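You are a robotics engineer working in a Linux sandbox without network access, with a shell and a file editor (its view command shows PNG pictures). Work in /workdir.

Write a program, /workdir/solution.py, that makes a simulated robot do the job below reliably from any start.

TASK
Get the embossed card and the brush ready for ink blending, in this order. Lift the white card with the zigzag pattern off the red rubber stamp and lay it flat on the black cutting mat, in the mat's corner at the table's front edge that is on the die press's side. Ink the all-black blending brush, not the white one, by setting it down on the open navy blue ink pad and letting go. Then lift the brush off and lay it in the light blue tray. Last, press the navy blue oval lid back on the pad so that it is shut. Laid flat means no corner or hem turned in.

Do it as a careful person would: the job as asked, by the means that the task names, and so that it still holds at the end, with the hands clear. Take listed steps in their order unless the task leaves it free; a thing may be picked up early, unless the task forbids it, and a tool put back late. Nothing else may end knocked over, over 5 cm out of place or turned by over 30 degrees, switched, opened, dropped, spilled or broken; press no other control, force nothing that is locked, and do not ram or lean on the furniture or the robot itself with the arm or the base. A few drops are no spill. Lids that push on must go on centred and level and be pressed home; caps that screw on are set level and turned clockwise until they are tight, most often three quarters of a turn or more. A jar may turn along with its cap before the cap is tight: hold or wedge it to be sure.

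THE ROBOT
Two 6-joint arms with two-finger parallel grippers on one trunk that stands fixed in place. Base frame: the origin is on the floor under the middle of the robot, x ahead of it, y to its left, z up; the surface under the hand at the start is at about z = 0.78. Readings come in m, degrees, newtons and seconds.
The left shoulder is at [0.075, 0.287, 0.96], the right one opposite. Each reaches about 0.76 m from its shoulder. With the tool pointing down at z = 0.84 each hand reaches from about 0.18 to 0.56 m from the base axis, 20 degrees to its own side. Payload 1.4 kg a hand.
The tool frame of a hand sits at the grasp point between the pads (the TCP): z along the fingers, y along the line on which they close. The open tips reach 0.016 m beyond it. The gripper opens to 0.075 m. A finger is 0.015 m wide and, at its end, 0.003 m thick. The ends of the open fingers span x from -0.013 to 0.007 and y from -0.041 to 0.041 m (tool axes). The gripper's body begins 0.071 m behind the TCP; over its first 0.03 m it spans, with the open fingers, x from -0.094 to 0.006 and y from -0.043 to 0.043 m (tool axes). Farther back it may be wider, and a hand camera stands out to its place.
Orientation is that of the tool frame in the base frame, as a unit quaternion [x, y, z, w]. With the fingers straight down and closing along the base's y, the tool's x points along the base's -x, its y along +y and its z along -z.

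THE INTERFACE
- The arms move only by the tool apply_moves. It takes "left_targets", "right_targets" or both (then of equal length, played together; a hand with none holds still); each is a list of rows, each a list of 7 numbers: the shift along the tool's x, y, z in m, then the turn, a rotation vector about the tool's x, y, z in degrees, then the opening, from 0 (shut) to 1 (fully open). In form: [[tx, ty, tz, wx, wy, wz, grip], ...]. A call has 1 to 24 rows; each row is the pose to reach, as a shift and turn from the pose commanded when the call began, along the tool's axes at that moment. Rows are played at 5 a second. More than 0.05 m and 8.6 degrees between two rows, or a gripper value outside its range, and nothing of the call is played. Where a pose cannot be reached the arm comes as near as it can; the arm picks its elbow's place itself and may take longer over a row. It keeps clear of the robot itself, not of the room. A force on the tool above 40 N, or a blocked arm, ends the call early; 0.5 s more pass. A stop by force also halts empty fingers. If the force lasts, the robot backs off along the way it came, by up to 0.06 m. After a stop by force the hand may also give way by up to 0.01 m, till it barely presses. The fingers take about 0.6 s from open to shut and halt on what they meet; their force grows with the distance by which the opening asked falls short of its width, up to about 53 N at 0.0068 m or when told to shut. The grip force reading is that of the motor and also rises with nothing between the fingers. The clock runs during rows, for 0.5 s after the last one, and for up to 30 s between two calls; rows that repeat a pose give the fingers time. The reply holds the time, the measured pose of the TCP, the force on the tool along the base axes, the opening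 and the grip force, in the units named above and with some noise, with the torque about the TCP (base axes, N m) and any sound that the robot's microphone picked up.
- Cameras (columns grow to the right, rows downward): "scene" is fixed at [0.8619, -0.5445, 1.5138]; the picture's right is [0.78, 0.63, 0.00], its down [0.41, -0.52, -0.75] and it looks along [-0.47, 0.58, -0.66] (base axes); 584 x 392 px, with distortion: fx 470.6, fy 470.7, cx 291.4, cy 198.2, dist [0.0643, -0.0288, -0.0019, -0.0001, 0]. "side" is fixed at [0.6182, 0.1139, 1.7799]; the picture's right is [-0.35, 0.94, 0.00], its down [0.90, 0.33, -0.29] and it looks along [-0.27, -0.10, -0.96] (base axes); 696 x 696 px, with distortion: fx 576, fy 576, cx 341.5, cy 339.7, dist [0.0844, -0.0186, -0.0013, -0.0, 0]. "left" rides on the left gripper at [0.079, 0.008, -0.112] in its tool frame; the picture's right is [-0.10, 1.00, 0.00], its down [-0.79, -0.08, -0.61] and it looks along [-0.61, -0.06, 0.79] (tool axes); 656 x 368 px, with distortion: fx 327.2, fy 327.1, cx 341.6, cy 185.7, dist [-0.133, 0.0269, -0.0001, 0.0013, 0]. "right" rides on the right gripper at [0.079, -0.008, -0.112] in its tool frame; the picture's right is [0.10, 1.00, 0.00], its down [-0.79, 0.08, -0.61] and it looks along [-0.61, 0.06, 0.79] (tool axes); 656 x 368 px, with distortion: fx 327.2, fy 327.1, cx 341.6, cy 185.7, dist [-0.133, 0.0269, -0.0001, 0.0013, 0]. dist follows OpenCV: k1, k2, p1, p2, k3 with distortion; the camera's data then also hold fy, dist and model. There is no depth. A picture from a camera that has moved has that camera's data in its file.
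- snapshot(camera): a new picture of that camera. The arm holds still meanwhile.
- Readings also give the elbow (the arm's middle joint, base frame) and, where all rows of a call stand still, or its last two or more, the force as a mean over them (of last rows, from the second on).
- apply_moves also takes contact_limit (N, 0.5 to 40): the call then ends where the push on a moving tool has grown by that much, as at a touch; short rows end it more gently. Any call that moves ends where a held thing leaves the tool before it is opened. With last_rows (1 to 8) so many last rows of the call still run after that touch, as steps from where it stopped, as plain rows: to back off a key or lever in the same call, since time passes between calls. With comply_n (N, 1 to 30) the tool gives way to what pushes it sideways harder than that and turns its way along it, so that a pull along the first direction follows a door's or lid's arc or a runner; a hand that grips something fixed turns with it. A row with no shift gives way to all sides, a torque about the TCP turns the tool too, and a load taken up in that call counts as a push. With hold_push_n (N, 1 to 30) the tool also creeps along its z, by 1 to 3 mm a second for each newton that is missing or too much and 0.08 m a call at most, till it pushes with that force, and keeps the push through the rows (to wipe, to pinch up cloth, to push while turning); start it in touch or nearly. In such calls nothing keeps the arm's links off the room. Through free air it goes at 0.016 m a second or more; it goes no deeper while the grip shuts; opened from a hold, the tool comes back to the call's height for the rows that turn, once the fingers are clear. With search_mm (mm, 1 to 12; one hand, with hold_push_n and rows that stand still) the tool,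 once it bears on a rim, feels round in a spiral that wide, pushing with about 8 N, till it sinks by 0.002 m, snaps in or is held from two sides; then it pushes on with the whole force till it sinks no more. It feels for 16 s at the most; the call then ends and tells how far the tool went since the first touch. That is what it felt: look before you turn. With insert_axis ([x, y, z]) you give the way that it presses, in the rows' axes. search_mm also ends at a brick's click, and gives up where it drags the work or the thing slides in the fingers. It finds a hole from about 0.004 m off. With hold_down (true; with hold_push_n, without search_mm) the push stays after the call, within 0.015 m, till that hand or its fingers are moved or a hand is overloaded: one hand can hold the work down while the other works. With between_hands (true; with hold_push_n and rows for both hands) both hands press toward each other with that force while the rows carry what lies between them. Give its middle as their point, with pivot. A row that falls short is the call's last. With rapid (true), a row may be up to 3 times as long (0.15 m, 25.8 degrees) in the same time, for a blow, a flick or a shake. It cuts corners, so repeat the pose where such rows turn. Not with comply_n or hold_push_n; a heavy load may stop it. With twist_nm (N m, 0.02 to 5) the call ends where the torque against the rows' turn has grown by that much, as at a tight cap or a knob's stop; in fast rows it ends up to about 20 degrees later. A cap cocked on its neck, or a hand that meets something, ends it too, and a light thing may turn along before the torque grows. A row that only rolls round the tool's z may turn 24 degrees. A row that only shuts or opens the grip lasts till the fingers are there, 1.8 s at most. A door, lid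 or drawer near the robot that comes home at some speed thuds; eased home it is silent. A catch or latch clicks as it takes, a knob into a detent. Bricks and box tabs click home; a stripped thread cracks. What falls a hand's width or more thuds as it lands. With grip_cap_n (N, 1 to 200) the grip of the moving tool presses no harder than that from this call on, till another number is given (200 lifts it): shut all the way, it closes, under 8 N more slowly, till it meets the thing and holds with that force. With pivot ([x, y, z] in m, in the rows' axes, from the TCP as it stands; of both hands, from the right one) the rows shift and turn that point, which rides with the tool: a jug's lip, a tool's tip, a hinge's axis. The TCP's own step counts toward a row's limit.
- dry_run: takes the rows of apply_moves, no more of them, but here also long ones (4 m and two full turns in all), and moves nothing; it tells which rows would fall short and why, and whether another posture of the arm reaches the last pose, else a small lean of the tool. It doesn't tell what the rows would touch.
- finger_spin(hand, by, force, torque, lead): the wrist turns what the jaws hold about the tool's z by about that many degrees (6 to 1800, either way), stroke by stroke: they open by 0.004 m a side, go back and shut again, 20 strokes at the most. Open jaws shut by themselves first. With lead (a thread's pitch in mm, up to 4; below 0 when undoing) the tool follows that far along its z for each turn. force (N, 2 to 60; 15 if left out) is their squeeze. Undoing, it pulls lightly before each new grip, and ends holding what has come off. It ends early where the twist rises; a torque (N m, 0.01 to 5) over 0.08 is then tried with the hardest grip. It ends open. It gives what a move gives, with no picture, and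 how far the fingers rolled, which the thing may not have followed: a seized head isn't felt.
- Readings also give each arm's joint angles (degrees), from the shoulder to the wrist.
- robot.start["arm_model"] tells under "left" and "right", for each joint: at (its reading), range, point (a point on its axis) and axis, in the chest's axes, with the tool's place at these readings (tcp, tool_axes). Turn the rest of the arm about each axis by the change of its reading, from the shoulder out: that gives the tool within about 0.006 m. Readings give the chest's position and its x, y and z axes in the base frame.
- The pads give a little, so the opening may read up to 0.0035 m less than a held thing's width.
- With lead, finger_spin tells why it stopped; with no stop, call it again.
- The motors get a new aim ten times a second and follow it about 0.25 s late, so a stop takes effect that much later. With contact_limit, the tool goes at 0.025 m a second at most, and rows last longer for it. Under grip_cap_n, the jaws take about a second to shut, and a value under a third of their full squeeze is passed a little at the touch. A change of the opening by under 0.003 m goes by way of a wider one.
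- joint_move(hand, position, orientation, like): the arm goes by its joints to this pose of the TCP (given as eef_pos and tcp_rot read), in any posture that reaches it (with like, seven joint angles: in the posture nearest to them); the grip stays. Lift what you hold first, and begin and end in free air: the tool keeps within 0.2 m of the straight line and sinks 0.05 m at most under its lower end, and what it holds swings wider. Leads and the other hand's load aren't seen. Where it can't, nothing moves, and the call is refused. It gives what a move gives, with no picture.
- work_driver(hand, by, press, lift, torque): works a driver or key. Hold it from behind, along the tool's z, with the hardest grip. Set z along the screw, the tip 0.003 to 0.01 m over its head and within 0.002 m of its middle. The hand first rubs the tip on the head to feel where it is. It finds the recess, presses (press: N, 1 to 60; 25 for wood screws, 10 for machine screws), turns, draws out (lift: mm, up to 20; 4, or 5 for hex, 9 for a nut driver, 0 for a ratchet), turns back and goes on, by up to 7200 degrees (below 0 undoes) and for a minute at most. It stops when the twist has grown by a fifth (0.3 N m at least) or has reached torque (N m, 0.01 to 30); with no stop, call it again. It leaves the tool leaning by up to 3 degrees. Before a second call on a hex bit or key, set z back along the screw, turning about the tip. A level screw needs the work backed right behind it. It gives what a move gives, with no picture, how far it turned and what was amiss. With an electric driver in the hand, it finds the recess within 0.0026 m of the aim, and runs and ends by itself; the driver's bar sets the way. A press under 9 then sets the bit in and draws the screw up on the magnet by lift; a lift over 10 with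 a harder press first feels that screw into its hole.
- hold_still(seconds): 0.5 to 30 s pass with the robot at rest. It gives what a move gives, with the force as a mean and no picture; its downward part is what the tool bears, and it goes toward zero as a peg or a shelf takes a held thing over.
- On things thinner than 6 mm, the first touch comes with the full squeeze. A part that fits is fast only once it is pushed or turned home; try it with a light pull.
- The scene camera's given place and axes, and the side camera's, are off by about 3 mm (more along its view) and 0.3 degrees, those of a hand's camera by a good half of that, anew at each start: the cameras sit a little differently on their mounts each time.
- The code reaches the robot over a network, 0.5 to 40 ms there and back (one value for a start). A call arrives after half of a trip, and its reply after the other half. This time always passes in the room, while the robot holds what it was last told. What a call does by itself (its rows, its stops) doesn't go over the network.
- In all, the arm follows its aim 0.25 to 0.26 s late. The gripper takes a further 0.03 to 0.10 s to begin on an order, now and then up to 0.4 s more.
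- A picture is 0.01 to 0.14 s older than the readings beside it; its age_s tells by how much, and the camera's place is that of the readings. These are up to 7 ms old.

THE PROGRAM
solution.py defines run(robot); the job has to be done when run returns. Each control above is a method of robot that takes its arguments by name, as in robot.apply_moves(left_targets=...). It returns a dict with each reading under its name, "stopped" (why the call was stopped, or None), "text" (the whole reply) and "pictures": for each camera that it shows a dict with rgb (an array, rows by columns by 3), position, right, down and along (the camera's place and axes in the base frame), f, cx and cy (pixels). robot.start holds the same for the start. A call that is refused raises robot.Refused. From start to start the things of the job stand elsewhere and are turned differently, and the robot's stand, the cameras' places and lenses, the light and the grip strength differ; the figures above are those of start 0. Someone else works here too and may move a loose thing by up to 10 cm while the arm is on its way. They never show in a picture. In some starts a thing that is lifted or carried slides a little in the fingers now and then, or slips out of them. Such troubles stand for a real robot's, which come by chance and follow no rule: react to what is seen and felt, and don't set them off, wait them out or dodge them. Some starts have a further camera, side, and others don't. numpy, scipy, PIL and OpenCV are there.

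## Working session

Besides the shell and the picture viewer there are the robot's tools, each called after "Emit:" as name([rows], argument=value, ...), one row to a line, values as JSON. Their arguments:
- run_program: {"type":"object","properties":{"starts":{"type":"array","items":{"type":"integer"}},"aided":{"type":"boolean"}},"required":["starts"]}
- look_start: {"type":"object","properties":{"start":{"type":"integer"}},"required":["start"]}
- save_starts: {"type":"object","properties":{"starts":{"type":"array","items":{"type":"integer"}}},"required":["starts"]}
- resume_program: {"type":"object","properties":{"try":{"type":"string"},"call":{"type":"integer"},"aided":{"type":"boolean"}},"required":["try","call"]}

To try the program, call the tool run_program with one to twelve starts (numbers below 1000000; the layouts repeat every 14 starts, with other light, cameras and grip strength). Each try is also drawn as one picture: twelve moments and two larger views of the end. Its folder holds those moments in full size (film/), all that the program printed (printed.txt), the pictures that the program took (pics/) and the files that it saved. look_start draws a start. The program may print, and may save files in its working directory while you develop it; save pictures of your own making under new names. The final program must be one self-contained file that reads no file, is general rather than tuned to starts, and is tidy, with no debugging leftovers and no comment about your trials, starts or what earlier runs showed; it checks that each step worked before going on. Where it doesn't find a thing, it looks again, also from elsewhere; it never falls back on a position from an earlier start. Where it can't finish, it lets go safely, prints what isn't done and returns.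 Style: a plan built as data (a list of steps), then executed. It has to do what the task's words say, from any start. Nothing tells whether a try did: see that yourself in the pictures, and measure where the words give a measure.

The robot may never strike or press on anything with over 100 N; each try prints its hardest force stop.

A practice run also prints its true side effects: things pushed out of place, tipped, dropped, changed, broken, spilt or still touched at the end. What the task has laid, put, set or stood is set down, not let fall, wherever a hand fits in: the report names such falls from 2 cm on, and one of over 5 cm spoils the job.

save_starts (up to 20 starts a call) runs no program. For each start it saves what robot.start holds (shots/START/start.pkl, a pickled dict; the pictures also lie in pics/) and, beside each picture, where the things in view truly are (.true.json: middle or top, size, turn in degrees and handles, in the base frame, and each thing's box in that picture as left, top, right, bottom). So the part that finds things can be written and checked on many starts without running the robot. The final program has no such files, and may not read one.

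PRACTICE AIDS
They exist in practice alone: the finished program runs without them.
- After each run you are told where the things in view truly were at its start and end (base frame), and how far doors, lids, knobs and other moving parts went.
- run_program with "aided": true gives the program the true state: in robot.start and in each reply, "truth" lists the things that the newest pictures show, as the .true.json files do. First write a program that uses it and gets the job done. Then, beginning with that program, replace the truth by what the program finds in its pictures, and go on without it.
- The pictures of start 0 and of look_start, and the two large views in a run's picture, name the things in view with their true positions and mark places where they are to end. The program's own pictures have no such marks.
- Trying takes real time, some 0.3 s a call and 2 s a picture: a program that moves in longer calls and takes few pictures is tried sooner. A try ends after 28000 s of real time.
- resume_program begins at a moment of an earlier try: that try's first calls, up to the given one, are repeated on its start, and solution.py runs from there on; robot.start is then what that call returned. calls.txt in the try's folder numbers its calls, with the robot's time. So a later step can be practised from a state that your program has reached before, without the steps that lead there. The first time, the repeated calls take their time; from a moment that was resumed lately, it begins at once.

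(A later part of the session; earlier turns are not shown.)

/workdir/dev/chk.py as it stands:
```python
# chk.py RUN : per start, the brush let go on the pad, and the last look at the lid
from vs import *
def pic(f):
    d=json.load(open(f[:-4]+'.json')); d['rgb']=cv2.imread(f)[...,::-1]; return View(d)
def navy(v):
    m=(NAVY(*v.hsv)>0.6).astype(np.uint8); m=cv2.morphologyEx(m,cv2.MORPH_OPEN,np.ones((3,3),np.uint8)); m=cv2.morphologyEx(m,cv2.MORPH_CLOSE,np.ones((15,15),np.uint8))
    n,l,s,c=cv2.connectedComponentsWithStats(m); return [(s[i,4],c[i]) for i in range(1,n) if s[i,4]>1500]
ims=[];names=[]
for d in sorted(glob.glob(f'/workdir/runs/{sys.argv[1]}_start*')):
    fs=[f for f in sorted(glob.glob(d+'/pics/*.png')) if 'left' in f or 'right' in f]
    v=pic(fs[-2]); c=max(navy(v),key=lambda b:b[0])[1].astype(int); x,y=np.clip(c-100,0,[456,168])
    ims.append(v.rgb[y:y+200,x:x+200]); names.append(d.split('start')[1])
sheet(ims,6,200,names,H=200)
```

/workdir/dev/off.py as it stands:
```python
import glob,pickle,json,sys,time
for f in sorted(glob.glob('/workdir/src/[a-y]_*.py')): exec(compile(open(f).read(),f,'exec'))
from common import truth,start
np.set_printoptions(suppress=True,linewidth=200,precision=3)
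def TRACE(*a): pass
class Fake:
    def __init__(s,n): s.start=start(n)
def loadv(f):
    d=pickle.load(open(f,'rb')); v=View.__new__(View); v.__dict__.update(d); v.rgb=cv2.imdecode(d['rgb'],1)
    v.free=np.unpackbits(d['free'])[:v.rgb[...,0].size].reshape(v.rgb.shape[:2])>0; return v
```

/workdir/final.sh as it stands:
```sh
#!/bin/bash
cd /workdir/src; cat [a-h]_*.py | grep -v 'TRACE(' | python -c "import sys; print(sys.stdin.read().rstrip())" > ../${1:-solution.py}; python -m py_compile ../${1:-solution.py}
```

Emit:
run_program(starts=[124,125,126,128,134,136], aided=true)

```text
start 124: the program ran to its end; ended at 338 s after 275 calls; force stops 0; side effects: none; picture: runs/043_start124/film.png
truly, at the start (base frame, m): zigzag card middle [0.742, 0.119, 0.789], its own corners [[0.654, 0.119, 0.789], [0.72, 0.034, 0.788], [0.831, 0.12, 0.789], [0.764, 0.205, 0.789]], 100% lying open; near left corner of the cutting mat top [0.555, 0.155, 0.782], turned -90.0 degrees; blending brush middle [0.369, 0.222, 0.792], turned -17.0 degrees; ink pad middle [0.355, 0.01, 0.787], turned 79.0 degrees; powder tray top [0.27, -0.241, 0.783], turned -69.0 degrees; ink pad lid middle [0.26, -0.05, 0.786], turned -90.0 degrees; powder tray middle [0.27, -0.241, 0.791], turned -69.0 degrees; heat tool switch middle [0.517, -0.128, 0.838], slid to 0.0 (shut 0.0, open 0.01); clear press plate middle [0.485, 0.368, 0.781], turned -88.0 degrees; heat tool middle [0.546, -0.072, 0.808], turned 62.0 degrees; heat tool stand middle [0.543, -0.079, 0.793], turned to -0.0 degrees (shut 0.0, open 80.0); card offcut middle [0.54, 0.498, 0.78], its own corners [[0.491, 0.498, 0.78], [0.497, 0.475, 0.78], [0.589, 0.498, 0.78], [0.583, 0.521, 0.78]], 100% lying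 open; die storage board middle [0.672, 0.362, 0.781], turned -92.0 degrees; lattice cover die middle [0.674, 0.362, 0.782], turned -94.0 degrees
truly, at the end (base frame, m): zigzag card middle [0.559, 0.159, 0.783], its own corners [[0.51, 0.085, 0.783], [0.618, 0.094, 0.783], [0.607, 0.233, 0.783], [0.499, 0.225, 0.783]], 100% lying open; near left corner of the cutting mat top [0.555, 0.155, 0.782], turned -90.0 degrees; blending brush middle [0.267, -0.242, 0.796], turned -96.0 degrees; ink pad middle [0.355, 0.01, 0.787], turned 78.0 degrees; powder tray top [0.27, -0.241, 0.783], turned -69.0 degrees; powder tray middle [0.27, -0.241, 0.791], turned -69.0 degrees; clear press plate middle [0.485, 0.368, 0.781], turned -88.0 degrees; heatproof tile middle [0.508, -0.455, 0.783], turned -90.0 degrees; card offcut middle [0.54, 0.498, 0.78], its own corners [[0.491, 0.498, 0.78], [0.497, 0.475, 0.78], [0.589, 0.498, 0.78], [0.583, 0.521, 0.78]], 100% lying open; heat tool cord middle [0.495, -0.641, 0.785]
truly, parts that move: heat tool switch slides from 0 (shut) to 10 (open) mm: 0 at the start, 0 to 0 on the way, 0 at the end; heat tool stand turns from 0 (shut) to 80 (open) degrees: -0 at the start, -0 to -0 on the way, -0 at the end; press bed slides from 0 (shut) to 270 (open) mm: 0 at the start, 0 to 0 on the way, 0 at the end; die press crank turns from 0 (shut) to 1432 (open) degrees: 0 at the start, 0 to 0 on the way, 0 at the end
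Trying to press the lid on the ink pad: the lid did not snap home
All done.

start 125: the program ran to its end; ended at 306 s after 235 calls; force stops 0; side effects: none; picture: runs/043_start125/film.png
truly, at the start (base frame, m): zigzag card middle [0.742, 0.069, 0.789], its own corners [[0.654, 0.069, 0.789], [0.72, -0.016, 0.788], [0.831, 0.07, 0.789], [0.764, 0.155, 0.789]], 100% lying open; near left corner of the cutting mat top [0.555, 0.105, 0.782], turned -90.0 degrees; blending brush middle [0.332, 0.039, 0.792], turned 176.0 degrees; ink pad middle [0.39, -0.067, 0.787], turned 116.0 degrees; powder tray top [0.289, -0.332, 0.783], turned -130.0 degrees; ink pad lid middle [0.26, -0.1, 0.786], turned -90.0 degrees; heat tool switch middle [0.517, -0.178, 0.838], slid to 0.0 (shut 0.0, open 0.01); powder tray middle [0.289, -0.332, 0.791], turned -130.0 degrees; heat tool middle [0.546, -0.122, 0.808], turned 62.0 degrees; heat tool stand middle [0.543, -0.129, 0.793], turned to -0.0 degrees (shut 0.0, open 80.0); clear press plate middle [0.485, 0.318, 0.781], turned -88.0 degrees; opal powder jar middle [0.675, -0.218, 0.799], turned -152.0 degrees
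truly, at the end (base frame, m): zigzag card middle [0.564, 0.107, 0.783], its own corners [[0.509, 0.038, 0.783], [0.617, 0.037, 0.783], [0.619, 0.177, 0.783], [0.511, 0.178, 0.783]], 100% lying open; near left corner of the cutting mat top [0.555, 0.105, 0.782], turned -90.0 degrees; blending brush middle [0.287, -0.328, 0.796], turned 76.0 degrees; ink pad middle [0.392, -0.068, 0.787], turned 116.0 degrees; powder tray top [0.289, -0.332, 0.783], turned -130.0 degrees; powder tray middle [0.289, -0.332, 0.791], turned -130.0 degrees; heatproof tile middle [0.508, -0.505, 0.783], turned -90.0 degrees; clear press plate middle [0.485, 0.318, 0.781], turned -88.0 degrees; card offcut middle [0.54, 0.448, 0.78], its own corners [[0.491, 0.448, 0.78], [0.497, 0.425, 0.78], [0.589, 0.448, 0.78], [0.583, 0.471, 0.78]], 100% lying open; heat tool cord middle [0.495, -0.691, 0.785]
truly, parts that move: heat tool switch slides from 0 (shut) to 10 (open) mm: 0 at the start, 0 to 0 on the way, 0 at the end; heat tool stand turns from 0 (shut) to 80 (open) degrees: -0 at the start, -0 to -0 on the way, -0 at the end; press bed slides from 0 (shut) to 270 (open) mm: 0 at the start, 0 to 0 on the way, 0 at the end; die press crank turns from 0 (shut) to 1432 (open) degrees: 0 at the start, 0 to 0 on the way, 0 at the end
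All done.

start 126: the program ran to its end; ended at 320 s after 233 calls; force stops 0; side effects: none; picture: runs/043_start126/film.png
truly, at the start (base frame, m): zigzag card middle [0.742, 0.069, 0.789], its own corners [[0.654, 0.069, 0.789], [0.72, -0.016, 0.788], [0.831, 0.07, 0.789], [0.764, 0.155, 0.789]], 100% lying open; near left corner of the cutting mat top [0.555, 0.105, 0.782], turned -90.0 degrees; blending brush middle [0.287, 0.129, 0.792], turned 76.0 degrees; ink pad middle [0.389, -0.036, 0.787], turned -116.0 degrees; powder tray top [0.257, -0.319, 0.783], turned -98.0 degrees; ink pad lid middle [0.26, -0.1, 0.786], turned -90.0 degrees; heat tool switch middle [0.517, -0.178, 0.838], slid to 0.0 (shut 0.0, open 0.01); powder tray middle [0.257, -0.319, 0.791], turned -98.0 degrees; heat tool middle [0.546, -0.122, 0.808], turned 62.0 degrees; heat tool stand middle [0.543, -0.129, 0.793], turned to -0.0 degrees (shut 0.0, open 80.0); clear press plate middle [0.485, 0.318, 0.781], turned -88.0 degrees; opal powder jar middle [0.675, -0.218, 0.799], turned -152.0 degrees
truly, at the end (base frame, m): zigzag card middle [0.558, 0.107, 0.783], its own corners [[0.506, 0.036, 0.783], [0.614, 0.039, 0.783], [0.611, 0.179, 0.783], [0.503, 0.176, 0.783]], 100% lying open; near left corner of the cutting mat top [0.555, 0.105, 0.782], turned -90.0 degrees; blending brush middle [0.253, -0.323, 0.796], turned 109.0 degrees; ink pad middle [0.39, -0.036, 0.787], turned -115.0 degrees; powder tray top [0.257, -0.319, 0.783], turned -98.0 degrees; powder tray middle [0.257, -0.319, 0.791], turned -98.0 degrees; heatproof tile middle [0.508, -0.505, 0.783], turned -90.0 degrees; clear press plate middle [0.485, 0.318, 0.781], turned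 -88.0 degrees; card offcut middle [0.54, 0.448, 0.78], its own corners [[0.491, 0.448, 0.78], [0.497, 0.425, 0.78], [0.589, 0.448, 0.78], [0.583, 0.471, 0.78]], 100% lying open; heat tool cord middle [0.495, -0.691, 0.785]
truly, parts that move: heat tool switch slides from 0 (shut) to 10 (open) mm: 0 at the start, 0 to 0 on the way, 0 at the end; heat tool stand turns from 0 (shut) to 80 (open) degrees: -0 at the start, -0 to -0 on the way, -0 at the end; die press crank turns from 0 (shut) to 1432 (open) degrees: 0 at the start, 0 to 0 on the way, 0 at the end; press bed slides from 0 (shut) to 270 (open) mm: 0 at the start, 0 to 0 on the way, 0 at the end
All done.

start 128: the program ran to its end; ended at 315 s after 233 calls; force stops 0; side effects: none; picture: runs/043_start128/film.png
truly, at the start (base frame, m): zigzag card middle [0.742, 0.169, 0.789], its own corners [[0.654, 0.169, 0.789], [0.72, 0.084, 0.788], [0.831, 0.17, 0.789], [0.764, 0.255, 0.789]], 100% lying open; near left corner of the cutting mat top [0.555, 0.205, 0.782], turned -90.0 degrees; blending brush middle [0.294, 0.164, 0.792], turned -35.0 degrees; ink pad middle [0.386, 0.015, 0.787], turned -161.0 degrees; powder tray top [0.272, -0.265, 0.783], turned -99.0 degrees; ink pad lid middle [0.26, 0.0, 0.786], turned -90.0 degrees; heat tool switch middle [0.517, -0.078, 0.838], slid to 0.0 (shut 0.0, open 0.01); powder tray middle [0.272, -0.265, 0.791], turned -99.0 degrees; clear press plate middle [0.485, 0.418, 0.781], turned -88.0 degrees; heat tool middle [0.546, -0.022, 0.808], turned 62.0 degrees; heat tool stand middle [0.543, -0.029, 0.793], turned to -0.0 degrees (shut 0.0, open 80.0); card offcut middle [0.54, 0.548, 0.78], its own corners [[0.491, 0.548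, 0.78], [0.497, 0.525, 0.78], [0.589, 0.548, 0.78], [0.583, 0.571, 0.78]], 100% lying open; die storage board middle [0.672, 0.412, 0.781], turned -92.0 degrees
truly, at the end (base frame, m): zigzag card middle [0.56, 0.21, 0.783], its own corners [[0.51, 0.137, 0.783], [0.618, 0.143, 0.783], [0.611, 0.283, 0.783], [0.503, 0.277, 0.783]], 100% lying open; near left corner of the cutting mat top [0.555, 0.205, 0.782], turned -90.0 degrees; blending brush middle [0.272, -0.267, 0.796], turned 108.0 degrees; ink pad middle [0.385, 0.013, 0.787], turned -161.0 degrees; powder tray top [0.272, -0.265, 0.783], turned -99.0 degrees; powder tray middle [0.272, -0.265, 0.791], turned -99.0 degrees; clear press plate middle [0.485, 0.418, 0.781], turned -88.0 degrees; heatproof tile middle [0.508, -0.405, 0.783], turned -90.0 degrees; heat tool cord middle [0.495, -0.591, 0.785]; card offcut middle [0.54, 0.548, 0.78], its own corners [[0.491, 0.548, 0.78], [0.497, 0.525, 0.78], [0.589, 0.548, 0.78], [0.583, 0.571, 0.78]], 100% lying open
truly, parts that move: heat tool switch slides from 0 (shut) to 10 (open) mm: 0 at the start, 0 to 0 on the way, 0 at the end; heat tool stand turns from 0 (shut) to 80 (open) degrees: -0 at the start, -0 to -0 on the way, -0 at the end
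All done.

start 134: the program ran to its end; ended at 322 s after 243 calls; force stops 0; side effects: none; picture: runs/043_start134/film.png
truly, at the start (base frame, m): zigzag card middle [0.792, 0.319, 0.789], its own corners [[0.704, 0.319, 0.789], [0.77, 0.234, 0.788], [0.881, 0.32, 0.789], [0.814, 0.405, 0.789]], 100% lying open; near left corner of the cutting mat top [0.605, 0.355, 0.782], turned -90.0 degrees; blending brush middle [0.421, 0.429, 0.792], turned -178.0 degrees; ink pad middle [0.457, 0.223, 0.787], turned -87.0 degrees; powder tray top [0.348, -0.106, 0.783], turned 60.0 degrees; heatproof tile middle [0.558, -0.255, 0.783], turned -90.0 degrees; heat tool cord middle [0.546, -0.441, 0.785]; powder tray middle [0.348, -0.106, 0.791], turned 60.0 degrees; ink pad lid middle [0.31, 0.15, 0.786], turned -90.0 degrees; blending brush middle [0.679, -0.298, 0.792], turned -94.0 degrees; card offcut middle [0.725, -0.45, 0.78], its own corners [[0.686, -0.42, 0.78], [0.677, -0.442, 0.78], [0.764, -0.48, 0.78], [0.773, -0.458, 0.78]], 100% lying open; heat tool switch middle [0.567, 0.072, 0.838], slid to 0.0 (shut 0.0, open 0.01); heat tool middle [0.596, 0.128, 0.808], turned 62.0 degrees; heat tool stand middle [0.593, 0.121, 0.793], turned to -0.0 degrees (shut 0.0, open 80.0); clear press plate middle [0.535, 0.568, 0.781], turned -88.0 degrees
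truly, at the end (base frame, m): zigzag card middle [0.606, 0.358, 0.783], its own corners [[0.558, 0.284, 0.783], [0.665, 0.292, 0.783], [0.654, 0.432, 0.783], [0.547, 0.423, 0.783]], 100% lying open; near left corner of the cutting mat top [0.605, 0.355, 0.782], turned -90.0 degrees; blending brush middle [0.349, -0.105, 0.796], turned 33.0 degrees; ink pad middle [0.457, 0.225, 0.787], turned -89.0 degrees; powder tray top [0.348, -0.106, 0.783], turned 60.0 degrees; ink pad lid middle [0.457, 0.225, 0.792], turned -88.0 degrees; clear press plate middle [0.535, 0.568, 0.781], turned -88.0 degrees; heat tool cord middle [0.546, -0.441, 0.785]; powder tray middle [0.348, -0.106, 0.791], turned 60.0 degrees
truly, parts that move: heat tool switch slides from 0 (shut) to 10 (open) mm: 0 at the start, 0 to 0 on the way, 0 at the end; heat tool stand turns from 0 (shut) to 80 (open) degrees: -0 at the start, -0 to -0 on the way, -0 at the end
Trying to set the black brush down on the ink pad: the black brush is not under the hand
All done.

start 136: the program ran to its end; ended at 336 s after 265 calls; force stops 0; side effects: none; picture: runs/043_start136/film.png
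truly, at the start (base frame, m): zigzag card middle [0.547, 0.574, 0.789], its own corners [[0.484, 0.511, 0.789], [0.592, 0.498, 0.788], [0.609, 0.637, 0.789], [0.501, 0.65, 0.789]], 100% lying open; near left corner of the cutting mat top [0.389, 0.467, 0.782], turned -45.0 degrees; blending brush middle [0.279, 0.375, 0.792], turned -63.0 degrees; ink pad middle [0.382, 0.252, 0.787], turned -50.0 degrees; powder tray top [0.507, -0.076, 0.783], turned 71.0 degrees; ink pad lid middle [0.325, 0.113, 0.786], turned -45.0 degrees; powder tray middle [0.507, -0.076, 0.791], turned 71.0 degrees; heat tool middle [0.543, 0.3, 0.808], turned 107.0 degrees; heat tool switch middle [0.562, 0.24, 0.838], slid to 0.0 (shut 0.0, open 0.01); heat tool stand middle [0.546, 0.293, 0.793], turned to -0.0 degrees (shut 0.0, open 80.0); clear press plate middle [0.189, 0.568, 0.781], turned -43.0 degrees; rubber background stamp middle [0.499, 0.6, 0.785], turned -38.0 degrees
truly, at the end (base frame, m): zigzag card middle [0.385, 0.471, 0.783], its own corners [[0.405, 0.385, 0.783], [0.473, 0.469, 0.783], [0.365, 0.557, 0.783], [0.296, 0.474, 0.783]], 100% lying open; near left corner of the cutting mat top [0.389, 0.467, 0.782], turned -45.0 degrees; blending brush middle [0.507, -0.078, 0.796], turned 44.0 degrees; ink pad middle [0.382, 0.252, 0.787], turned -50.0 degrees; powder tray top [0.507, -0.076, 0.783], turned 71.0 degrees; clear press plate middle [0.189, 0.568, 0.781], turned -43.0 degrees; card offcut middle [0.136, 0.699, 0.78], its own corners [[0.101, 0.664, 0.78], [0.122, 0.652, 0.78], [0.171, 0.733, 0.78], [0.15, 0.746, 0.78]], 100% lying open; die storage board middle [0.325, 0.696, 0.781], turned -47.0 degrees; lattice cover die middle [0.327, 0.697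, 0.782], turned -49.0 degrees; ink pad lid middle [0.382, 0.252, 0.792], turned -49.0 degrees; rubber background stamp middle [0.499, 0.6, 0.785], turned -38.0 degrees; die press crank middle [0.264, 0.853, 0.915], turned to 0.0 degrees (shut 0.0, open 1432.0); press bed middle [0.06, 0.866, 0.825], slid to 0.0 (shut 0.0, open 0.27); heat tool middle [0.543, 0.3, 0.808], turned 107.0 degrees
truly, parts that move: heat tool switch slides from 0 (shut) to 10 (open) mm: 0 at the start, 0 to 0 on the way, 0 at the end; heat tool stand turns from 0 (shut) to 80 (open) degrees: -0 at the start, -0 to -0 on the way, -0 at the end; die press crank turns from 0 (shut) to 1432 (open) degrees: 0 at the start, 0 to 0 on the way, 0 at the end; press bed slides from 0 (shut) to 270 (open) mm: 0 at the start, 0 to 0 on the way, 0 at the end
Trying to lift the card off the stamp and lay it on the mat: the card is not where it was seen before
All done.
```

```bash
cd /workdir && ./final.sh && cmp solution.py dev/final_042.py && echo "identical to run 042" && python dev/lint.py solution.py; grep -c -i "snap\|click" runs/043*/out.txt; grep -h -o "heard[^']*" runs/043*/out.txt | sed 's/[0-9.]*//g' | sort | uniq -c; sed -n '/STEP lift/,/FAILED/p' runs/043_start136/out.txt | grep "fit card" | cut -c1-120 | head -8
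```

```text
identical to run 042
undefined set()
runs/043_start124/out.txt:3
runs/043_start125/out.txt:1
runs/043_start126/out.txt:1
runs/043_start128/out.txt:1
runs/043_start134/out.txt:1
runs/043_start136/out.txt:1
      1 heard: pop
      7 heard: snap
[7]    fit card 0 0.58 1.0 at [0.551 0.571 0.788] 83 ERR [ 4.8 -3.3  0. ] -0.4 z [0.789 0.788 0.789 0.789]
[17]    fit card 0 0.52 0.75 at [0.525 0.563 0.788] 85 ERR [-21.7 -11.4  -0.1] 2.1 z [0.789 0.788 0.789 0.789]
[17]    fit card 0 0.44 0.98 at [0.523 0.563 0.787] 84 ERR [-23. -11.  -1.] 1.3 z [0.789 0.788 0.789 0.789]
[17]    fit card 0 0.57 0.8 at [0.529 0.566 0.787] 84 ERR [-17.6  -7.7  -1.1] 0.7 z [0.789 0.788 0.789 0.789]
[17]    fit card 0 0.51 1.0 at [0.806 0.131 0.782] 135 ERR [ 260.  -443.    -5.7] 52.4 z [0.789 0.788 0.789 0.789]
[28]    fit card 0 0.73 0.49 at [0.632 0.282 0.782] -148 ERR [  85.6 -292.2   -5.6] -51.5 z [0.789 0.788 0.789 0.789]
[28]    fit card 0 0.66 1.0 at [0.652 0.305 0.782] 123 ERR [ 105.1 -268.6   -5.7] 40.2 z [0.789 0.788 0.789 0.789]
[41]    fit card 0 0.25 0.93 at [0.648 0.318 0.782] 122 ERR [ 101.4 -255.6   -5.6] 39.4 z [0.789 0.788 0.789 0.789]
```

Emit:
run_program(starts=[138,139])

```text
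start 138: the program ran to its end; ended at 304 s after 223 calls; force stops 0; side effects: none; picture: runs/044_start138/film.png
truly, at the start (base frame, m): zigzag card middle [0.742, 0.119, 0.789], its own corners [[0.654, 0.119, 0.789], [0.72, 0.034, 0.788], [0.831, 0.12, 0.789], [0.764, 0.205, 0.789]], 100% lying open; near left corner of the cutting mat top [0.555, 0.155, 0.782], turned -90.0 degrees; blending brush middle [0.369, 0.222, 0.792], turned -17.0 degrees; ink pad middle [0.355, 0.01, 0.787], turned 79.0 degrees; powder tray top [0.27, -0.241, 0.783], turned -69.0 degrees; ink pad lid middle [0.26, -0.05, 0.786], turned -90.0 degrees; powder tray middle [0.27, -0.241, 0.791], turned -69.0 degrees; heat tool switch middle [0.517, -0.128, 0.838], slid to 0.0 (shut 0.0, open 0.01); clear press plate middle [0.485, 0.368, 0.781], turned -88.0 degrees; heat tool middle [0.546, -0.072, 0.808], turned 62.0 degrees; heat tool stand middle [0.543, -0.079, 0.793], turned to -0.0 degrees (shut 0.0, open 80.0); card offcut middle [0.54, 0.498, 0.78], its own corners [[0.491, 0.498, 0.78], [0.497, 0.475, 0.78], [0.589, 0.498, 0.78], [0.583, 0.521, 0.78]], 100% lying open; die storage board middle [0.672, 0.362, 0.781], turned -92.0 degrees; lattice cover die middle [0.674, 0.362, 0.782], turned -94.0 degrees
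truly, at the end (base frame, m): zigzag card middle [0.561, 0.158, 0.783], its own corners [[0.508, 0.087, 0.783], [0.616, 0.089, 0.783], [0.614, 0.229, 0.783], [0.506, 0.227, 0.783]], 100% lying open; near left corner of the cutting mat top [0.555, 0.155, 0.782], turned -90.0 degrees; blending brush middle [0.271, -0.242, 0.796], turned -96.0 degrees; ink pad middle [0.356, 0.01, 0.787], turned 79.0 degrees; powder tray top [0.27, -0.241, 0.783], turned -69.0 degrees; powder tray middle [0.27, -0.241, 0.791], turned -69.0 degrees; clear press plate middle [0.485, 0.368, 0.781], turned -88.0 degrees; heatproof tile middle [0.508, -0.455, 0.783], turned -90.0 degrees; heat tool cord middle [0.495, -0.641, 0.785]; card offcut middle [0.54, 0.498, 0.78], its own corners [[0.491, 0.498, 0.78], [0.497, 0.475, 0.78], [0.589, 0.498, 0.78], [0.583, 0.521, 0.78]], 100% lying open
truly, parts that move: heat tool switch slides from 0 (shut) to 10 (open) mm: 0 at the start, 0 to 0 on the way, 0 at the end; heat tool stand turns from 0 (shut) to 80 (open) degrees: -0 at the start, -0 to -0 on the way, -0 at the end; press bed slides from 0 (shut) to 270 (open) mm: 0 at the start, 0 to 0 on the way, 0 at the end; die press crank turns from 0 (shut) to 1432 (open) degrees: 0 at the start, 0 to 0 on the way, 0 at the end
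All done.

start 139: the program ran to its end; ended at 306 s after 225 calls; force stops 0; side effects: none; picture: runs/044_start139/film.png
truly, at the start (base frame, m): zigzag card middle [0.742, 0.069, 0.789], its own corners [[0.654, 0.069, 0.789], [0.72, -0.016, 0.788], [0.831, 0.07, 0.789], [0.764, 0.155, 0.789]], 100% lying open; near left corner of the cutting mat top [0.555, 0.105, 0.782], turned -90.0 degrees; blending brush middle [0.332, 0.039, 0.792], turned 176.0 degrees; ink pad middle [0.39, -0.067, 0.787], turned 116.0 degrees; powder tray top [0.289, -0.332, 0.783], turned -130.0 degrees; ink pad lid middle [0.26, -0.1, 0.786], turned -90.0 degrees; heat tool switch middle [0.517, -0.178, 0.838], slid to 0.0 (shut 0.0, open 0.01); powder tray middle [0.289, -0.332, 0.791], turned -130.0 degrees; heat tool middle [0.546, -0.122, 0.808], turned 62.0 degrees; heat tool stand middle [0.543, -0.129, 0.793], turned to -0.0 degrees (shut 0.0, open 80.0); clear press plate middle [0.485, 0.318, 0.781], turned -88.0 degrees; opal powder jar middle [0.675, -0.218, 0.799], turned -152.0 degrees
truly, at the end (base frame, m): zigzag card middle [0.562, 0.108, 0.783], its own corners [[0.51, 0.036, 0.783], [0.618, 0.04, 0.783], [0.614, 0.18, 0.783], [0.506, 0.176, 0.783]], 100% lying open; near left corner of the cutting mat top [0.555, 0.105, 0.782], turned -90.0 degrees; blending brush middle [0.284, -0.331, 0.796], turned 77.0 degrees; ink pad middle [0.393, -0.067, 0.787], turned 115.0 degrees; powder tray top [0.289, -0.332, 0.783], turned -130.0 degrees; powder tray middle [0.289, -0.332, 0.791], turned -130.0 degrees; heatproof tile middle [0.508, -0.505, 0.783], turned -90.0 degrees; clear press plate middle [0.485, 0.318, 0.781], turned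 -88.0 degrees; card offcut middle [0.54, 0.448, 0.78], its own corners [[0.491, 0.448, 0.78], [0.497, 0.425, 0.78], [0.589, 0.448, 0.78], [0.583, 0.471, 0.78]], 100% lying open; heat tool cord middle [0.495, -0.691, 0.785]
truly, parts that move: heat tool switch slides from 0 (shut) to 10 (open) mm: 0 at the start, 0 to 0 on the way, 0 at the end; heat tool stand turns from 0 (shut) to 80 (open) degrees: -0 at the start, -0 to -0 on the way, -0 at the end; press bed slides from 0 (shut) to 270 (open) mm: 0 at the start, 0 to 0 on the way, 0 at the end; die press crank turns from 0 (shut) to 1432 (open) degrees: 0 at the start, 0 to 0 on the way, 0 at the end
All done.
```

```bash
cd /workdir; cmp solution.py dev/final_042.py && echo same; python dev/lint.py solution.py; wc solution.py; cd dev; cat ms3.py | head -40; python ms3.py 044 1
```

```text
same
undefined set()
 1830 10569 85908 solution.py
# ms3.py RUN : mat shift and powder change in every fixed view, in the mat's frame
from vs import *
import re
def patch(v,M,x,y):
    xs=np.arange(*x,0.001); ys=np.arange(*y,0.001)
    P=apply(M,np.stack([*np.meshgrid(xs,ys,indexing='ij'),np.zeros((len(xs),len(ys)))],-1))
    m=v.project(P.reshape(-1,3)).reshape(len(xs),len(ys),2).astype(np.float32)
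    return cv2.remap(cv2.cvtColor(v.rgb,cv2.COLOR_RGB2GRAY),m[...,0],m[...,1],cv2.INTER_CUBIC).astype(np.float32)
def pic(f):
    d=json.load(open(f[:-4]+'.json')); d['rgb']=cv2.imread(f)[...,::-1]; return View(d)
for run in sorted(glob.glob(f'/workdir/runs/{sys.argv[1]}*')):
    lay=int(run.split('start')[1])%14
    M={8:flat(0.756,0.148,0.782,0),10:flat(0.642,0.427,0.782,45*DEG)}.get(lay,flat(0.706,-0.102,0.782,0))
    fs=sorted(glob.glob(run+'/v*_side.pkl')) or sorted(glob.glob(run+'/v*_scene.pkl')); ld=loadv
    if not fs: fs=sorted(glob.glob(run+'/pics/*_side.png')) or sorted(glob.glob(run+'/pics/*_scene.png')); ld=pic
    v0=ld(fs[2]); out=[]
    for f in fs[-int(sys.argv[2]):]:
        v=ld(f); r=(-0.24,-0.15),(-0.12,0.06); h=(-0.086,0.074),(-0.09,0.03)
        try: W=cv2.findTransformECC(patch(v0,M,*r),patch(v,M,*r),np.eye(2,3,dtype=np.float32),cv2.MOTION_TRANSLATION)[1]
        except cv2.error: W=np.full((2,3),np.nan)
        a,b=patch(v0,M,*h),patch(v,M,*h)
        out.append(f'{np.hypot(*W[:,2]):.2f}mm/{np.abs(a-b*a.mean()/b.mean()).mean():.1f}')
    print(run.split('/')[-1],fs[0][-9:-4],*out)
044_start138 _side 0.03mm/3.2
044_start139 _side 0.05mm/10.7
```

```bash
cd /workdir/dev; cat pw2.py; python pw2.py 044; cp t.png t_pw.png; python chk.py 044; cp t.png t_chk.png; python ink.py 044; cp t.png t_ink.png; python ms3.py 042 1; python ms3.py 044 12; cat ../runs/044_start139/printed.txt; ls ../runs/044_start139 ../runs/044_start139/pics
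```

```text
# pw2.py RUN : the heap in the last fixed picture of each try
from vs import *
def pic(f):
    d=json.load(open(f[:-4]+'.json')); d['rgb']=cv2.imread(f)[...,::-1]; return View(d)
ims=[];names=[]
for run in sorted(glob.glob(f'/workdir/runs/{sys.argv[1]}*')):
    lay=int(run.split('start')[1])%14
    M={2:flat(0.706,-0.002,0.782,0),8:flat(0.756,0.148,0.782,0),10:flat(0.642,0.427,0.782,45*DEG)}.get(lay,flat(0.706,-0.102,0.782,0))
    fs=sorted(glob.glob(run+'/pics/*_side.png')) or sorted(glob.glob(run+'/pics/*_scene.png'))
    v=pic(fs[-1]); xs=np.linspace(0.15,-0.25,140); ys=np.linspace(0.32,-0.25,200)
    P=apply(M,np.stack([*np.meshgrid(xs,ys,indexing='ij'),np.zeros((140,200))],-1))
    m=v.project(P.reshape(-1,3)).reshape(140,200,2).astype(np.float32)
    ims.append(cv2.remap(v.rgb,m[...,0],m[...,1],cv2.INTER_LINEAR)); names.append(run.split('start')[1]+' '+os.path.basename(fs[-1])[:3])
sheet(ims,6,200,names,H=140)
042_start112 _side 0.02mm/2.7
042_start113 _side 0.04mm/3.0
042_start114 _side 0.01mm/0.8
042_start115 _side 0.03mm/4.0
042_start116 _side 0.11mm/3.2
042_start117 _side 0.10mm/3.0
042_start118 _side 0.05mm/3.6
042_start119 _side 0.01mm/2.8
042_start120 _side 0.00mm/2.6
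042_start121 _side 0.02mm/3.1
042_start122 _side 0.05mm/2.5
042_start123 _side 0.06mm/2.7
044_start138 _side 0.04mm/3.2 0.00mm/2.6 0.00mm/0.0 0.03mm/2.6 0.04mm/2.7 0.01mm/3.1 0.01mm/3.1 0.03mm/3.1 0.03mm/3.2
044_start139 _side 0.02mm/1.6 0.01mm/1.3 0.00mm/0.0 0.01mm/1.3 0.01mm/1.3 0.06mm/10.7 0.06mm/10.7 0.07mm/10.7 0.05mm/10.7
All done.
../runs/044_start139:
calls.txt
film
film.png
pics
printed.txt
solution.py

../runs/044_start139/pics:
000_left.json
000_left.png
000_right.json
000_right.png
000_scene.json
000_scene.png
000_side.json
000_side.png
004_side.json
004_side.png
005_scene.json
005_scene.png
006_side.json
006_side.png
007_scene.json
007_scene.png
009_left.json
009_left.png
011_left.json
011_left.png
014_left.json
014_left.png
016_left.json
016_left.png
018_side.json
018_side.png
019_scene.json
019_scene.png
020_side.json
020_side.png
021_scene.json
021_scene.png
024_left.json
024_left.png
026_left.json
026_left.png
029_left.json
029_left.png
031_left.json
031_left.png
034_left.json
034_left.png
036_left.json
036_left.png
058_left.json
058_left.png
075_left.json
075_left.png
109_left.json
109_left.png
113_side.json
113_side.png
114_scene.json
114_scene.png
115_side.json
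115_side.png
116_scene.json
116_scene.png
117_side.json
117_side.png
118_scene.json
118_scene.png
119_side.json
119_side.png
120_scene.json
120_scene.png
122_right.json
122_right.png
125_right.json
125_right.png
127_right.json
127_right.png
129_right.json
129_right.png
132_right.json
132_right.png
136_right.json
136_right.png
138_right.json
138_right.png
142_right.json
142_right.png
153_right.json
153_right.png
157_right.json
157_right.png
167_right.json
167_right.png
170_right.json
170_right.png
172_right.json
172_right.png
175_right.json
175_right.png
186_right.json
186_right.png
191_right.json
191_right.png
200_right.json
200_right.png
205_right.json
205_right.png
207_right.json
207_right.png
211_right.json
211_right.png
221_right.json
221_right.png
226_right.json
226_right.png
251_right.json
251_right.png
257_left.json
257_left.png
```

View /workdir/dev/t_pw.png

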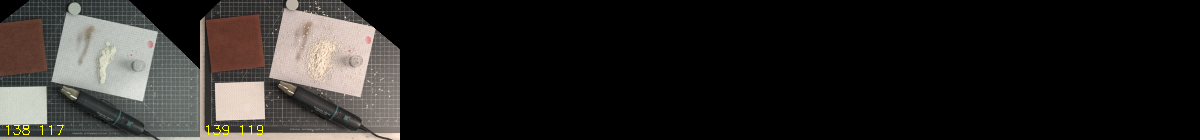

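View /workdir/dev/t_chk.png

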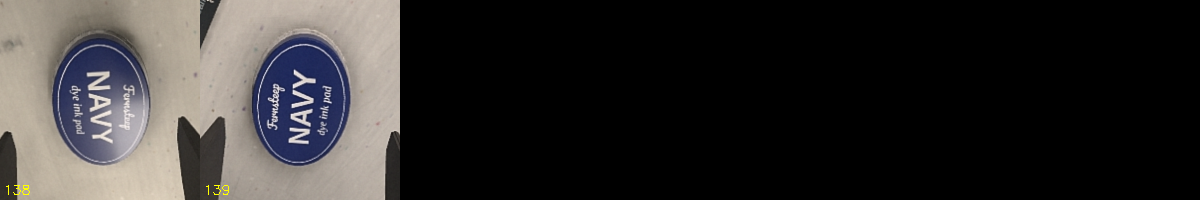

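View /workdir/dev/t_ink.png

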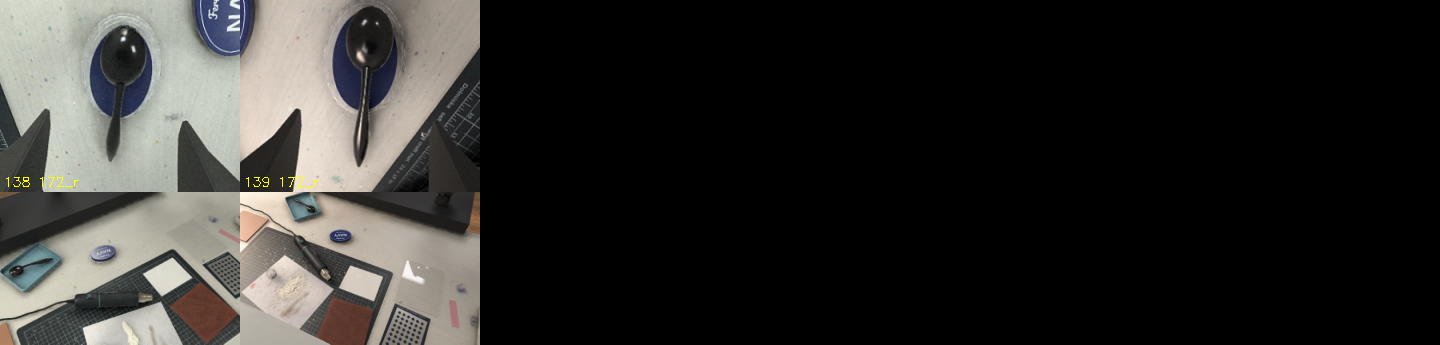

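```bash
cd /workdir; sed -n 1,125p runs/044_start139/calls.txt | cut -c1-200; ls runs/044_start139/film; ls src; cat build.sh final.sh
```

```text
1 4.4 s apply_moves
2 8.0 s apply_moves
3 8.0 s snapshot
4 8.1 s snapshot
5 8.3 s snapshot
6 8.4 s snapshot
7 10.4 s apply_moves
8 10.5 s snapshot
9 12.2 s apply_moves
10 12.3 s snapshot
11 14.5 s apply_moves
12 14.5 s snapshot
13 16.3 s apply_moves
14 16.3 s snapshot
15 19.1 s apply_moves
16 19.1 s snapshot
17 19.2 s snapshot
18 19.4 s snapshot
19 19.4 s snapshot
20 25.0 s apply_moves
21 25.1 s snapshot
22 28.2 s apply_moves
23 28.2 s snapshot
24 31.3 s apply_moves
25 31.4 s snapshot
26 34.5 s apply_moves
27 34.5 s snapshot
28 36.6 s apply_moves
29 36.6 s snapshot
30 39.4 s apply_moves
31 39.4 s snapshot
32 41.1 s apply_moves
33 42.2 s apply_moves
34 44.1 s apply_moves
35 45.0 s apply_moves
36 46.0 s apply_moves
37 47.3 s apply_moves
38 48.3 s apply_moves
39 49.2 s apply_moves
40 50.3 s apply_moves
41 51.6 s apply_moves
42 52.8 s apply_moves
43 53.9 s apply_moves
44 55.1 s apply_moves
45 56.2 s apply_moves
46 57.6 s apply_moves
47 58.8 s apply_moves
48 60.1 s apply_moves
49 60.1 s snapshot
50 62.6 s apply_moves
51 63.8 s apply_moves
52 65.3 s apply_moves
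53 66.3 s apply_moves
54 67.2 s apply_moves
55 68.6 s apply_moves
56 69.5 s apply_moves
57 70.5 s apply_moves
58 71.4 s apply_moves
59 72.8 s apply_moves
60 73.9 s apply_moves
61 75.1 s apply_moves
62 76.0 s apply_moves
63 76.1 s snapshot
64 78.9 s apply_moves
65 80.0 s apply_moves
66 81.2 s apply_moves
67 82.2 s apply_moves
68 83.1 s apply_moves
69 84.1 s apply_moves
70 85.0 s apply_moves
71 86.0 s apply_moves
72 86.9 s apply_moves
73 87.9 s apply_moves
74 89.2 s apply_moves
75 91.6 s apply_moves
76 92.9 s apply_moves
77 94.5 s apply_moves
78 97.6 s apply_moves
79 99.8 s apply_moves
80 101.5 s apply_moves
81 102.5 s apply_moves
82 103.6 s apply_moves
83 106.0 s apply_moves
84 107.1 s apply_moves
85 108.5 s apply_moves
86 109.6 s apply_moves
87 111.0 s apply_moves
88 112.5 s apply_moves
89 113.7 s apply_moves
90 116.0 s apply_moves
91 116.1 s snapshot
92 121.5 s apply_moves
93 123.5 s apply_moves
94 123.5 s snapshot
95 123.6 s snapshot
96 128.1 s snapshot
97 128.1 s snapshot
98 128.3 s snapshot
99 128.4 s snapshot
100 128.7 s snapshot
101 128.8 s snapshot
102 133.1 s apply_moves
103 133.1 s snapshot
104 136.2 s apply_moves
105 136.2 s snapshot
106 139.4 s apply_moves
107 139.4 s snapshot
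108 142.6 s apply_moves
109 142.6 s snapshot
110 144.7 s apply_moves
111 144.7 s snapshot
112 150.5 s apply_moves
113 152.5 s apply_moves
114 152.5 s snapshot
115 155.3 s apply_moves
116 155.4 s snapshot
117 156.9 s apply_moves
118 158.1 s apply_moves
119 159.6 s apply_moves
120 159.7 s snapshot
121 161.3 s apply_moves
122 162.3 s apply_moves
123 163.2 s apply_moves
124 164.6 s apply_moves
125 166.2 s apply_moves
00_0s.png
01_14s.png
02_31s.png
03_53s.png
04_76s.png
05_100s.png
06_122s.png
07_129s.png
08_161s.png
09_201s.png
10_252s.png
11_306s.png
a_head.py
b_view.py
c_things.py
d_arm.py
e_bench.py
f_card.py
g_carry.py
h_plan.py
z_dbg.py
#!/bin/bash
# usage: build.sh runfile  (debug build)
cd /workdir/src; cat [a-y]_*.py $([ -n "$1" ] && echo ../dev/$1) z_dbg.py > ../solution.py; python -m py_compile ../solution.py
#!/bin/bash
cd /workdir/src; cat [a-h]_*.py | grep -v 'TRACE(' | python -c "import sys; print(sys.stdin.read().rstrip())" > ../${1:-solution.py}; python -m py_compile ../${1:-solution.py}
```

```bash
cd /workdir; grep -n "^def \|^class \|    def " solution.py; cat dev/vs.py
```

```text
34:class StepFailed(Exception):
38:class NoGrasp(StepFailed):
42:class TargetUnseen(StepFailed):
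48:def rot(vector):
52:def rot_z(angle):
56:def rotvec(matrix):
60:def pose(turn=np.eye(3), place=(0, 0, 0)):
66:def shift(x=0.0, y=0.0, z=0.0):
70:def flat(x, y, z, yaw):
74:def nudge(change):
78:def inverse(T):
82:def apply(T, points):
86:def difference(A, B):
91:def between(A, B, part):
96:def yaw_of(T):
100:def tilt_of(T):
104:def wrap(value, period=2 * np.pi):
108:def apart(A, B):
112:def box(xs, ys, zs):
118:class View:
121:    def __init__(self, picture):
131:    def project(self, points):
142:    def rays(self, pixels):
147:    def sample(self, image, pixels):
155:    def balanced(self):
169:    def hsv(self):
172:    def hide(self, solids=(), balls=(), margin=1):
185:def on_level(camera, rays, z):
191:def bright_lines(view):
211:def locate_on_grid(view, mat):
226:    def grow(seed):
242:        def camera(x):
245:        def places(x):
274:def ramp(value, zero, one):
278:def tinted(hue, pale, rich, brightest=9.0):
284:def grey(darkest, brightest):
289:def oval(length, width, z, x=0.0, count=72):
294:def slab(length, width, height, corner):
300:def brush_solids():
319:class Thing:
333:    def placed(self, T):
336:    def level(self, view):
373:def rolled(roll):
382:def shape(thing, roll):
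386:def outline(project, thing, T, most=300):
410:def edge_maps(view, thing, spots):
427:def search(view, thing, around, reach):
450:def edges(view, thing, T, reach):
484:class Sighting(NamedTuple):
490:    def merit(self):
494:def fit(views, thing, T, reaches, freedom=None):
500:        def misses(x):
516:def fit_brush(view, T, reaches, last_roll):
528:class Lettering:
534:    def __init__(self, view, T):
539:    def squared_up(self, view, T):
545:    def pixels(self, view, T, marks):
548:    def track(self, view, T):
556:            def misses(x):
565:    def locate(self, view, T):
590:def hand_solids(opening):
603:def hand_points(opening):
609:def slanted(heading, slope, roll):
614:class Arm:
617:    def __init__(self, body, side):
645:    def chain(self, q):
655:    def bent(self, q, error):
664:    def drift(self, error):
669:    def solve(self, goal, q=None):
691:    def reaches(self, *goals, margin=0.0, opening=FULL_OPENING):
696:    def is_clear(self, q, margin, opening):
706:    def heading(self, point):
709:    def distance(self, point):
714:    def reading(self, name):
717:    def read_pose(self):
721:    def motors(self):
728:    def joints(self):
734:    def tool(self, q=None):
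739:    def balls(self):
753:    def look(self, mat=None):
767:    def camera(self):
771:    def learn(self, q, mat, camera, covariance):
776:        def misses(error):
783:        def residuals(error, squares):
800:    def play(self, commands, **options):
818:    def aim(self, goal):
825:    def line_to(self, command, pace, least=1):
831:    def move(self, *goals, pace=0.02):
837:    def swing(self, goal, pace=0.03):
853:    def settle(self, goal, within=0.0007, tries=8):
871:    def glide(self, goals):
880:    def touch_down(self, goal):
889:    def grip(self, opening, **options):
894:    def above(self, goal):
901:    def rise(self):
910:    def travel(self, goal):
921:    def park(self):
928:    def release(self, opening):
937:    def put_back(self):
947:    def recover(self):
965:class Body:
968:    def __init__(self, robot):
975:    def note(self, reply):
981:    def other(self, arm):
984:    def nearest(self, T):
987:    def overview(self):
996:def viewpoint(spot, turn, z=TRAVEL_Z):
1002:def viewpoints(arm, spot, slopes_and_rolls):
1015:class Bench:
1018:    def __init__(self, robot):
1029:    def solids(self, thing):
1032:    def forget(self, thing):
1037:    def resting(self, thing, T):
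1039:        def over(support, point=(0, 0, 0)):
1054:    def wide_views(self, ways, fixed_first=True):
1061:    def sweep(self, arm, ways):
1072:    def find(self, thing):
1089:    def spot(self, view, thing, around, reach):
1097:    def sight(self, view, thing, T):
1109:    def measure(self, view, thing):
1125:    def crowding(self, solids, others=()):
1134:    def free_places(self, thing, others):
1143:    def inspect(self, arm, thing, turn=None):
1158:    def prepare(self, arm):
1176:def find_mat(bench):
1183:def find_press_side(bench):
1212:def card_goal(bench):
1217:def on_stamp(bench, points):
1222:def sideways(lip, roll, slope, opening, ahead=0.0, z=MAT_Z):
1230:class Scoop:
1237:    def hand(self, lip, opening, ahead, z, slope=SCOOP_SLOPE):
1241:def ways_to_scoop(toward):
1257:def plan_scoop(bench, arm):
1281:def stroke(arm, start, end):
1291:def pull_card(bench, arm, pull):
1304:def slide(bench, arm, thing, goal):
1324:def look_at_card(bench, arm):
1329:def feel_height(bench, arm, scoop):
1342:def scoop_card(bench, arm, scoop):
1344:    def hand(ahead, height, opening=SCOOP_OPENING):
1366:def lay_card(bench, arm, scoop):
1372:    def hand(lip, slope=SCOOP_SLOPE, z=STAMP_Z + hang + 0.012):
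1387:def move_card(bench):
1406:def square_card(bench):
1431:def aloft(T):
1436:class Handling:
1448:    def holds(self, arm):
1451:    def low_parts(self, tool, height):
1457:    def is_possible(self, arm, T, grasp, margin=0.0):
1463:    def grasps(self):
1482:def brush_handling(bench):
1486:    def room(handling):
1492:def brush_on_pad(bench):
1502:def brush_in_tray(bench):
1508:def lid_on_pad(bench):
1513:def choose_grasp(bench, handling, targets):
1517:    def stretch(arm, target):
1520:    def is_roomy(grasp, target):
1537:def pick_up(bench, arm, handling, grasp):
1540:    def check_grasp():
1575:def carry(bench, arm, grasp, goal):
1589:def look_past(bench, arm, handling, grasp):
1601:def sight_target(bench, arm, handling, grasp, base, targets, target):
1632:def lower(arm, goal, within):
1638:def push_home(arm, most):
1648:def transfer(bench, handling, base, targets):
1672:def roll_brush_back(bench):
1693:def ink_brush(bench):
1707:def put_brush_away(bench):
1715:def press_lid(bench, arm, most, where=(0, 0)):
1729:def draw_lid_out(bench):
1738:def lid_is_on(bench, within=0.015, tilt=np.pi):
1742:def set_lid_on(bench):
1760:def shut_pad(bench):
1780:class Step:
1799:def attempt(bench, aim, action, *arguments):
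1809:def on_both_arms(bench, action):
1816:def carry_out(bench, step):
1824:def run(robot):
# vs.py RUN cols width [t] patterns : sheet of saved views, t = overlay truth
from off import *
import os
def toutline(t):
    if 'own_corners' in t: return np.array(t['own_corners'])
    T=flat(*t['centre'][:2],t['foot_top_z'][1],t['yaw']*DEG); a,b=np.array(t['size'][:2])/2
    if 'ink pad' in t['name']:
        k=np.linspace(0,2*np.pi,40); return apply(T,np.c_[a*np.cos(k),b*np.sin(k),0*k])
    if 'brush' in t['name']: T[2,3]=t['centre'][2]+0.003
    return apply(T,[[-a,-b,0],[a,-b,0],[a,b,0],[-a,b,0]])
def draw(im,v,P,col):
    P=np.concatenate([np.linspace(P[i],P[(i+1)%len(P)],6) for i in range(len(P))])
    if (apply(inverse(v.pose),P)[:,2]>0.02).all(): cv2.polylines(im,[(v.project(P)*16).astype(np.int32)],True,col,1,cv2.LINE_AA,4)
def sheet(ims,cols,W,names=None,H=None):
    H=H or W*368//656; out=[]
    for i,im in enumerate(ims):
        k=min(W/im.shape[1],H/im.shape[0]); im=cv2.resize(im,None,fx=k,fy=k,interpolation=cv2.INTER_AREA if k<1 else cv2.INTER_LINEAR)[:H,:W]; c=np.zeros((H,W,3),np.uint8); c[:im.shape[0],:im.shape[1]]=im
        if names: cv2.putText(c,str(names[i]),(3,H-6),0,0.45,(255,255,0),1)
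        out.append(c)
    while len(out)%cols: out.append(out[0]*0)
    cv2.imwrite('/workdir/dev/t.png',np.vstack([np.hstack(out[i:i+cols]) for i in range(0,len(out),cols)])[...,::-1])
if __name__=='__main__':
    run=sorted(glob.glob(f'/workdir/runs/{sys.argv[1]}*'))[0]; pats=sys.argv[4:]; ims=[]; names=[]
    for f in [f for p in pats if p!='t' for f in sorted(glob.glob(f'{run}/v{p}*.pkl'))]:
        v=loadv(f); im=v.rgb.copy()
        if 't' in pats:
            for n in ('ink pad','ink pad lid','blending brush','powder tray','zigzag card'):
                if n in v.truth: draw(im,v,toutline(v.truth[n]),(0,255,0))
        ims.append(im); names.append(os.path.basename(f)[:-4])
    sheet(ims,int(sys.argv[2]),int(sys.argv[3]),names)
```

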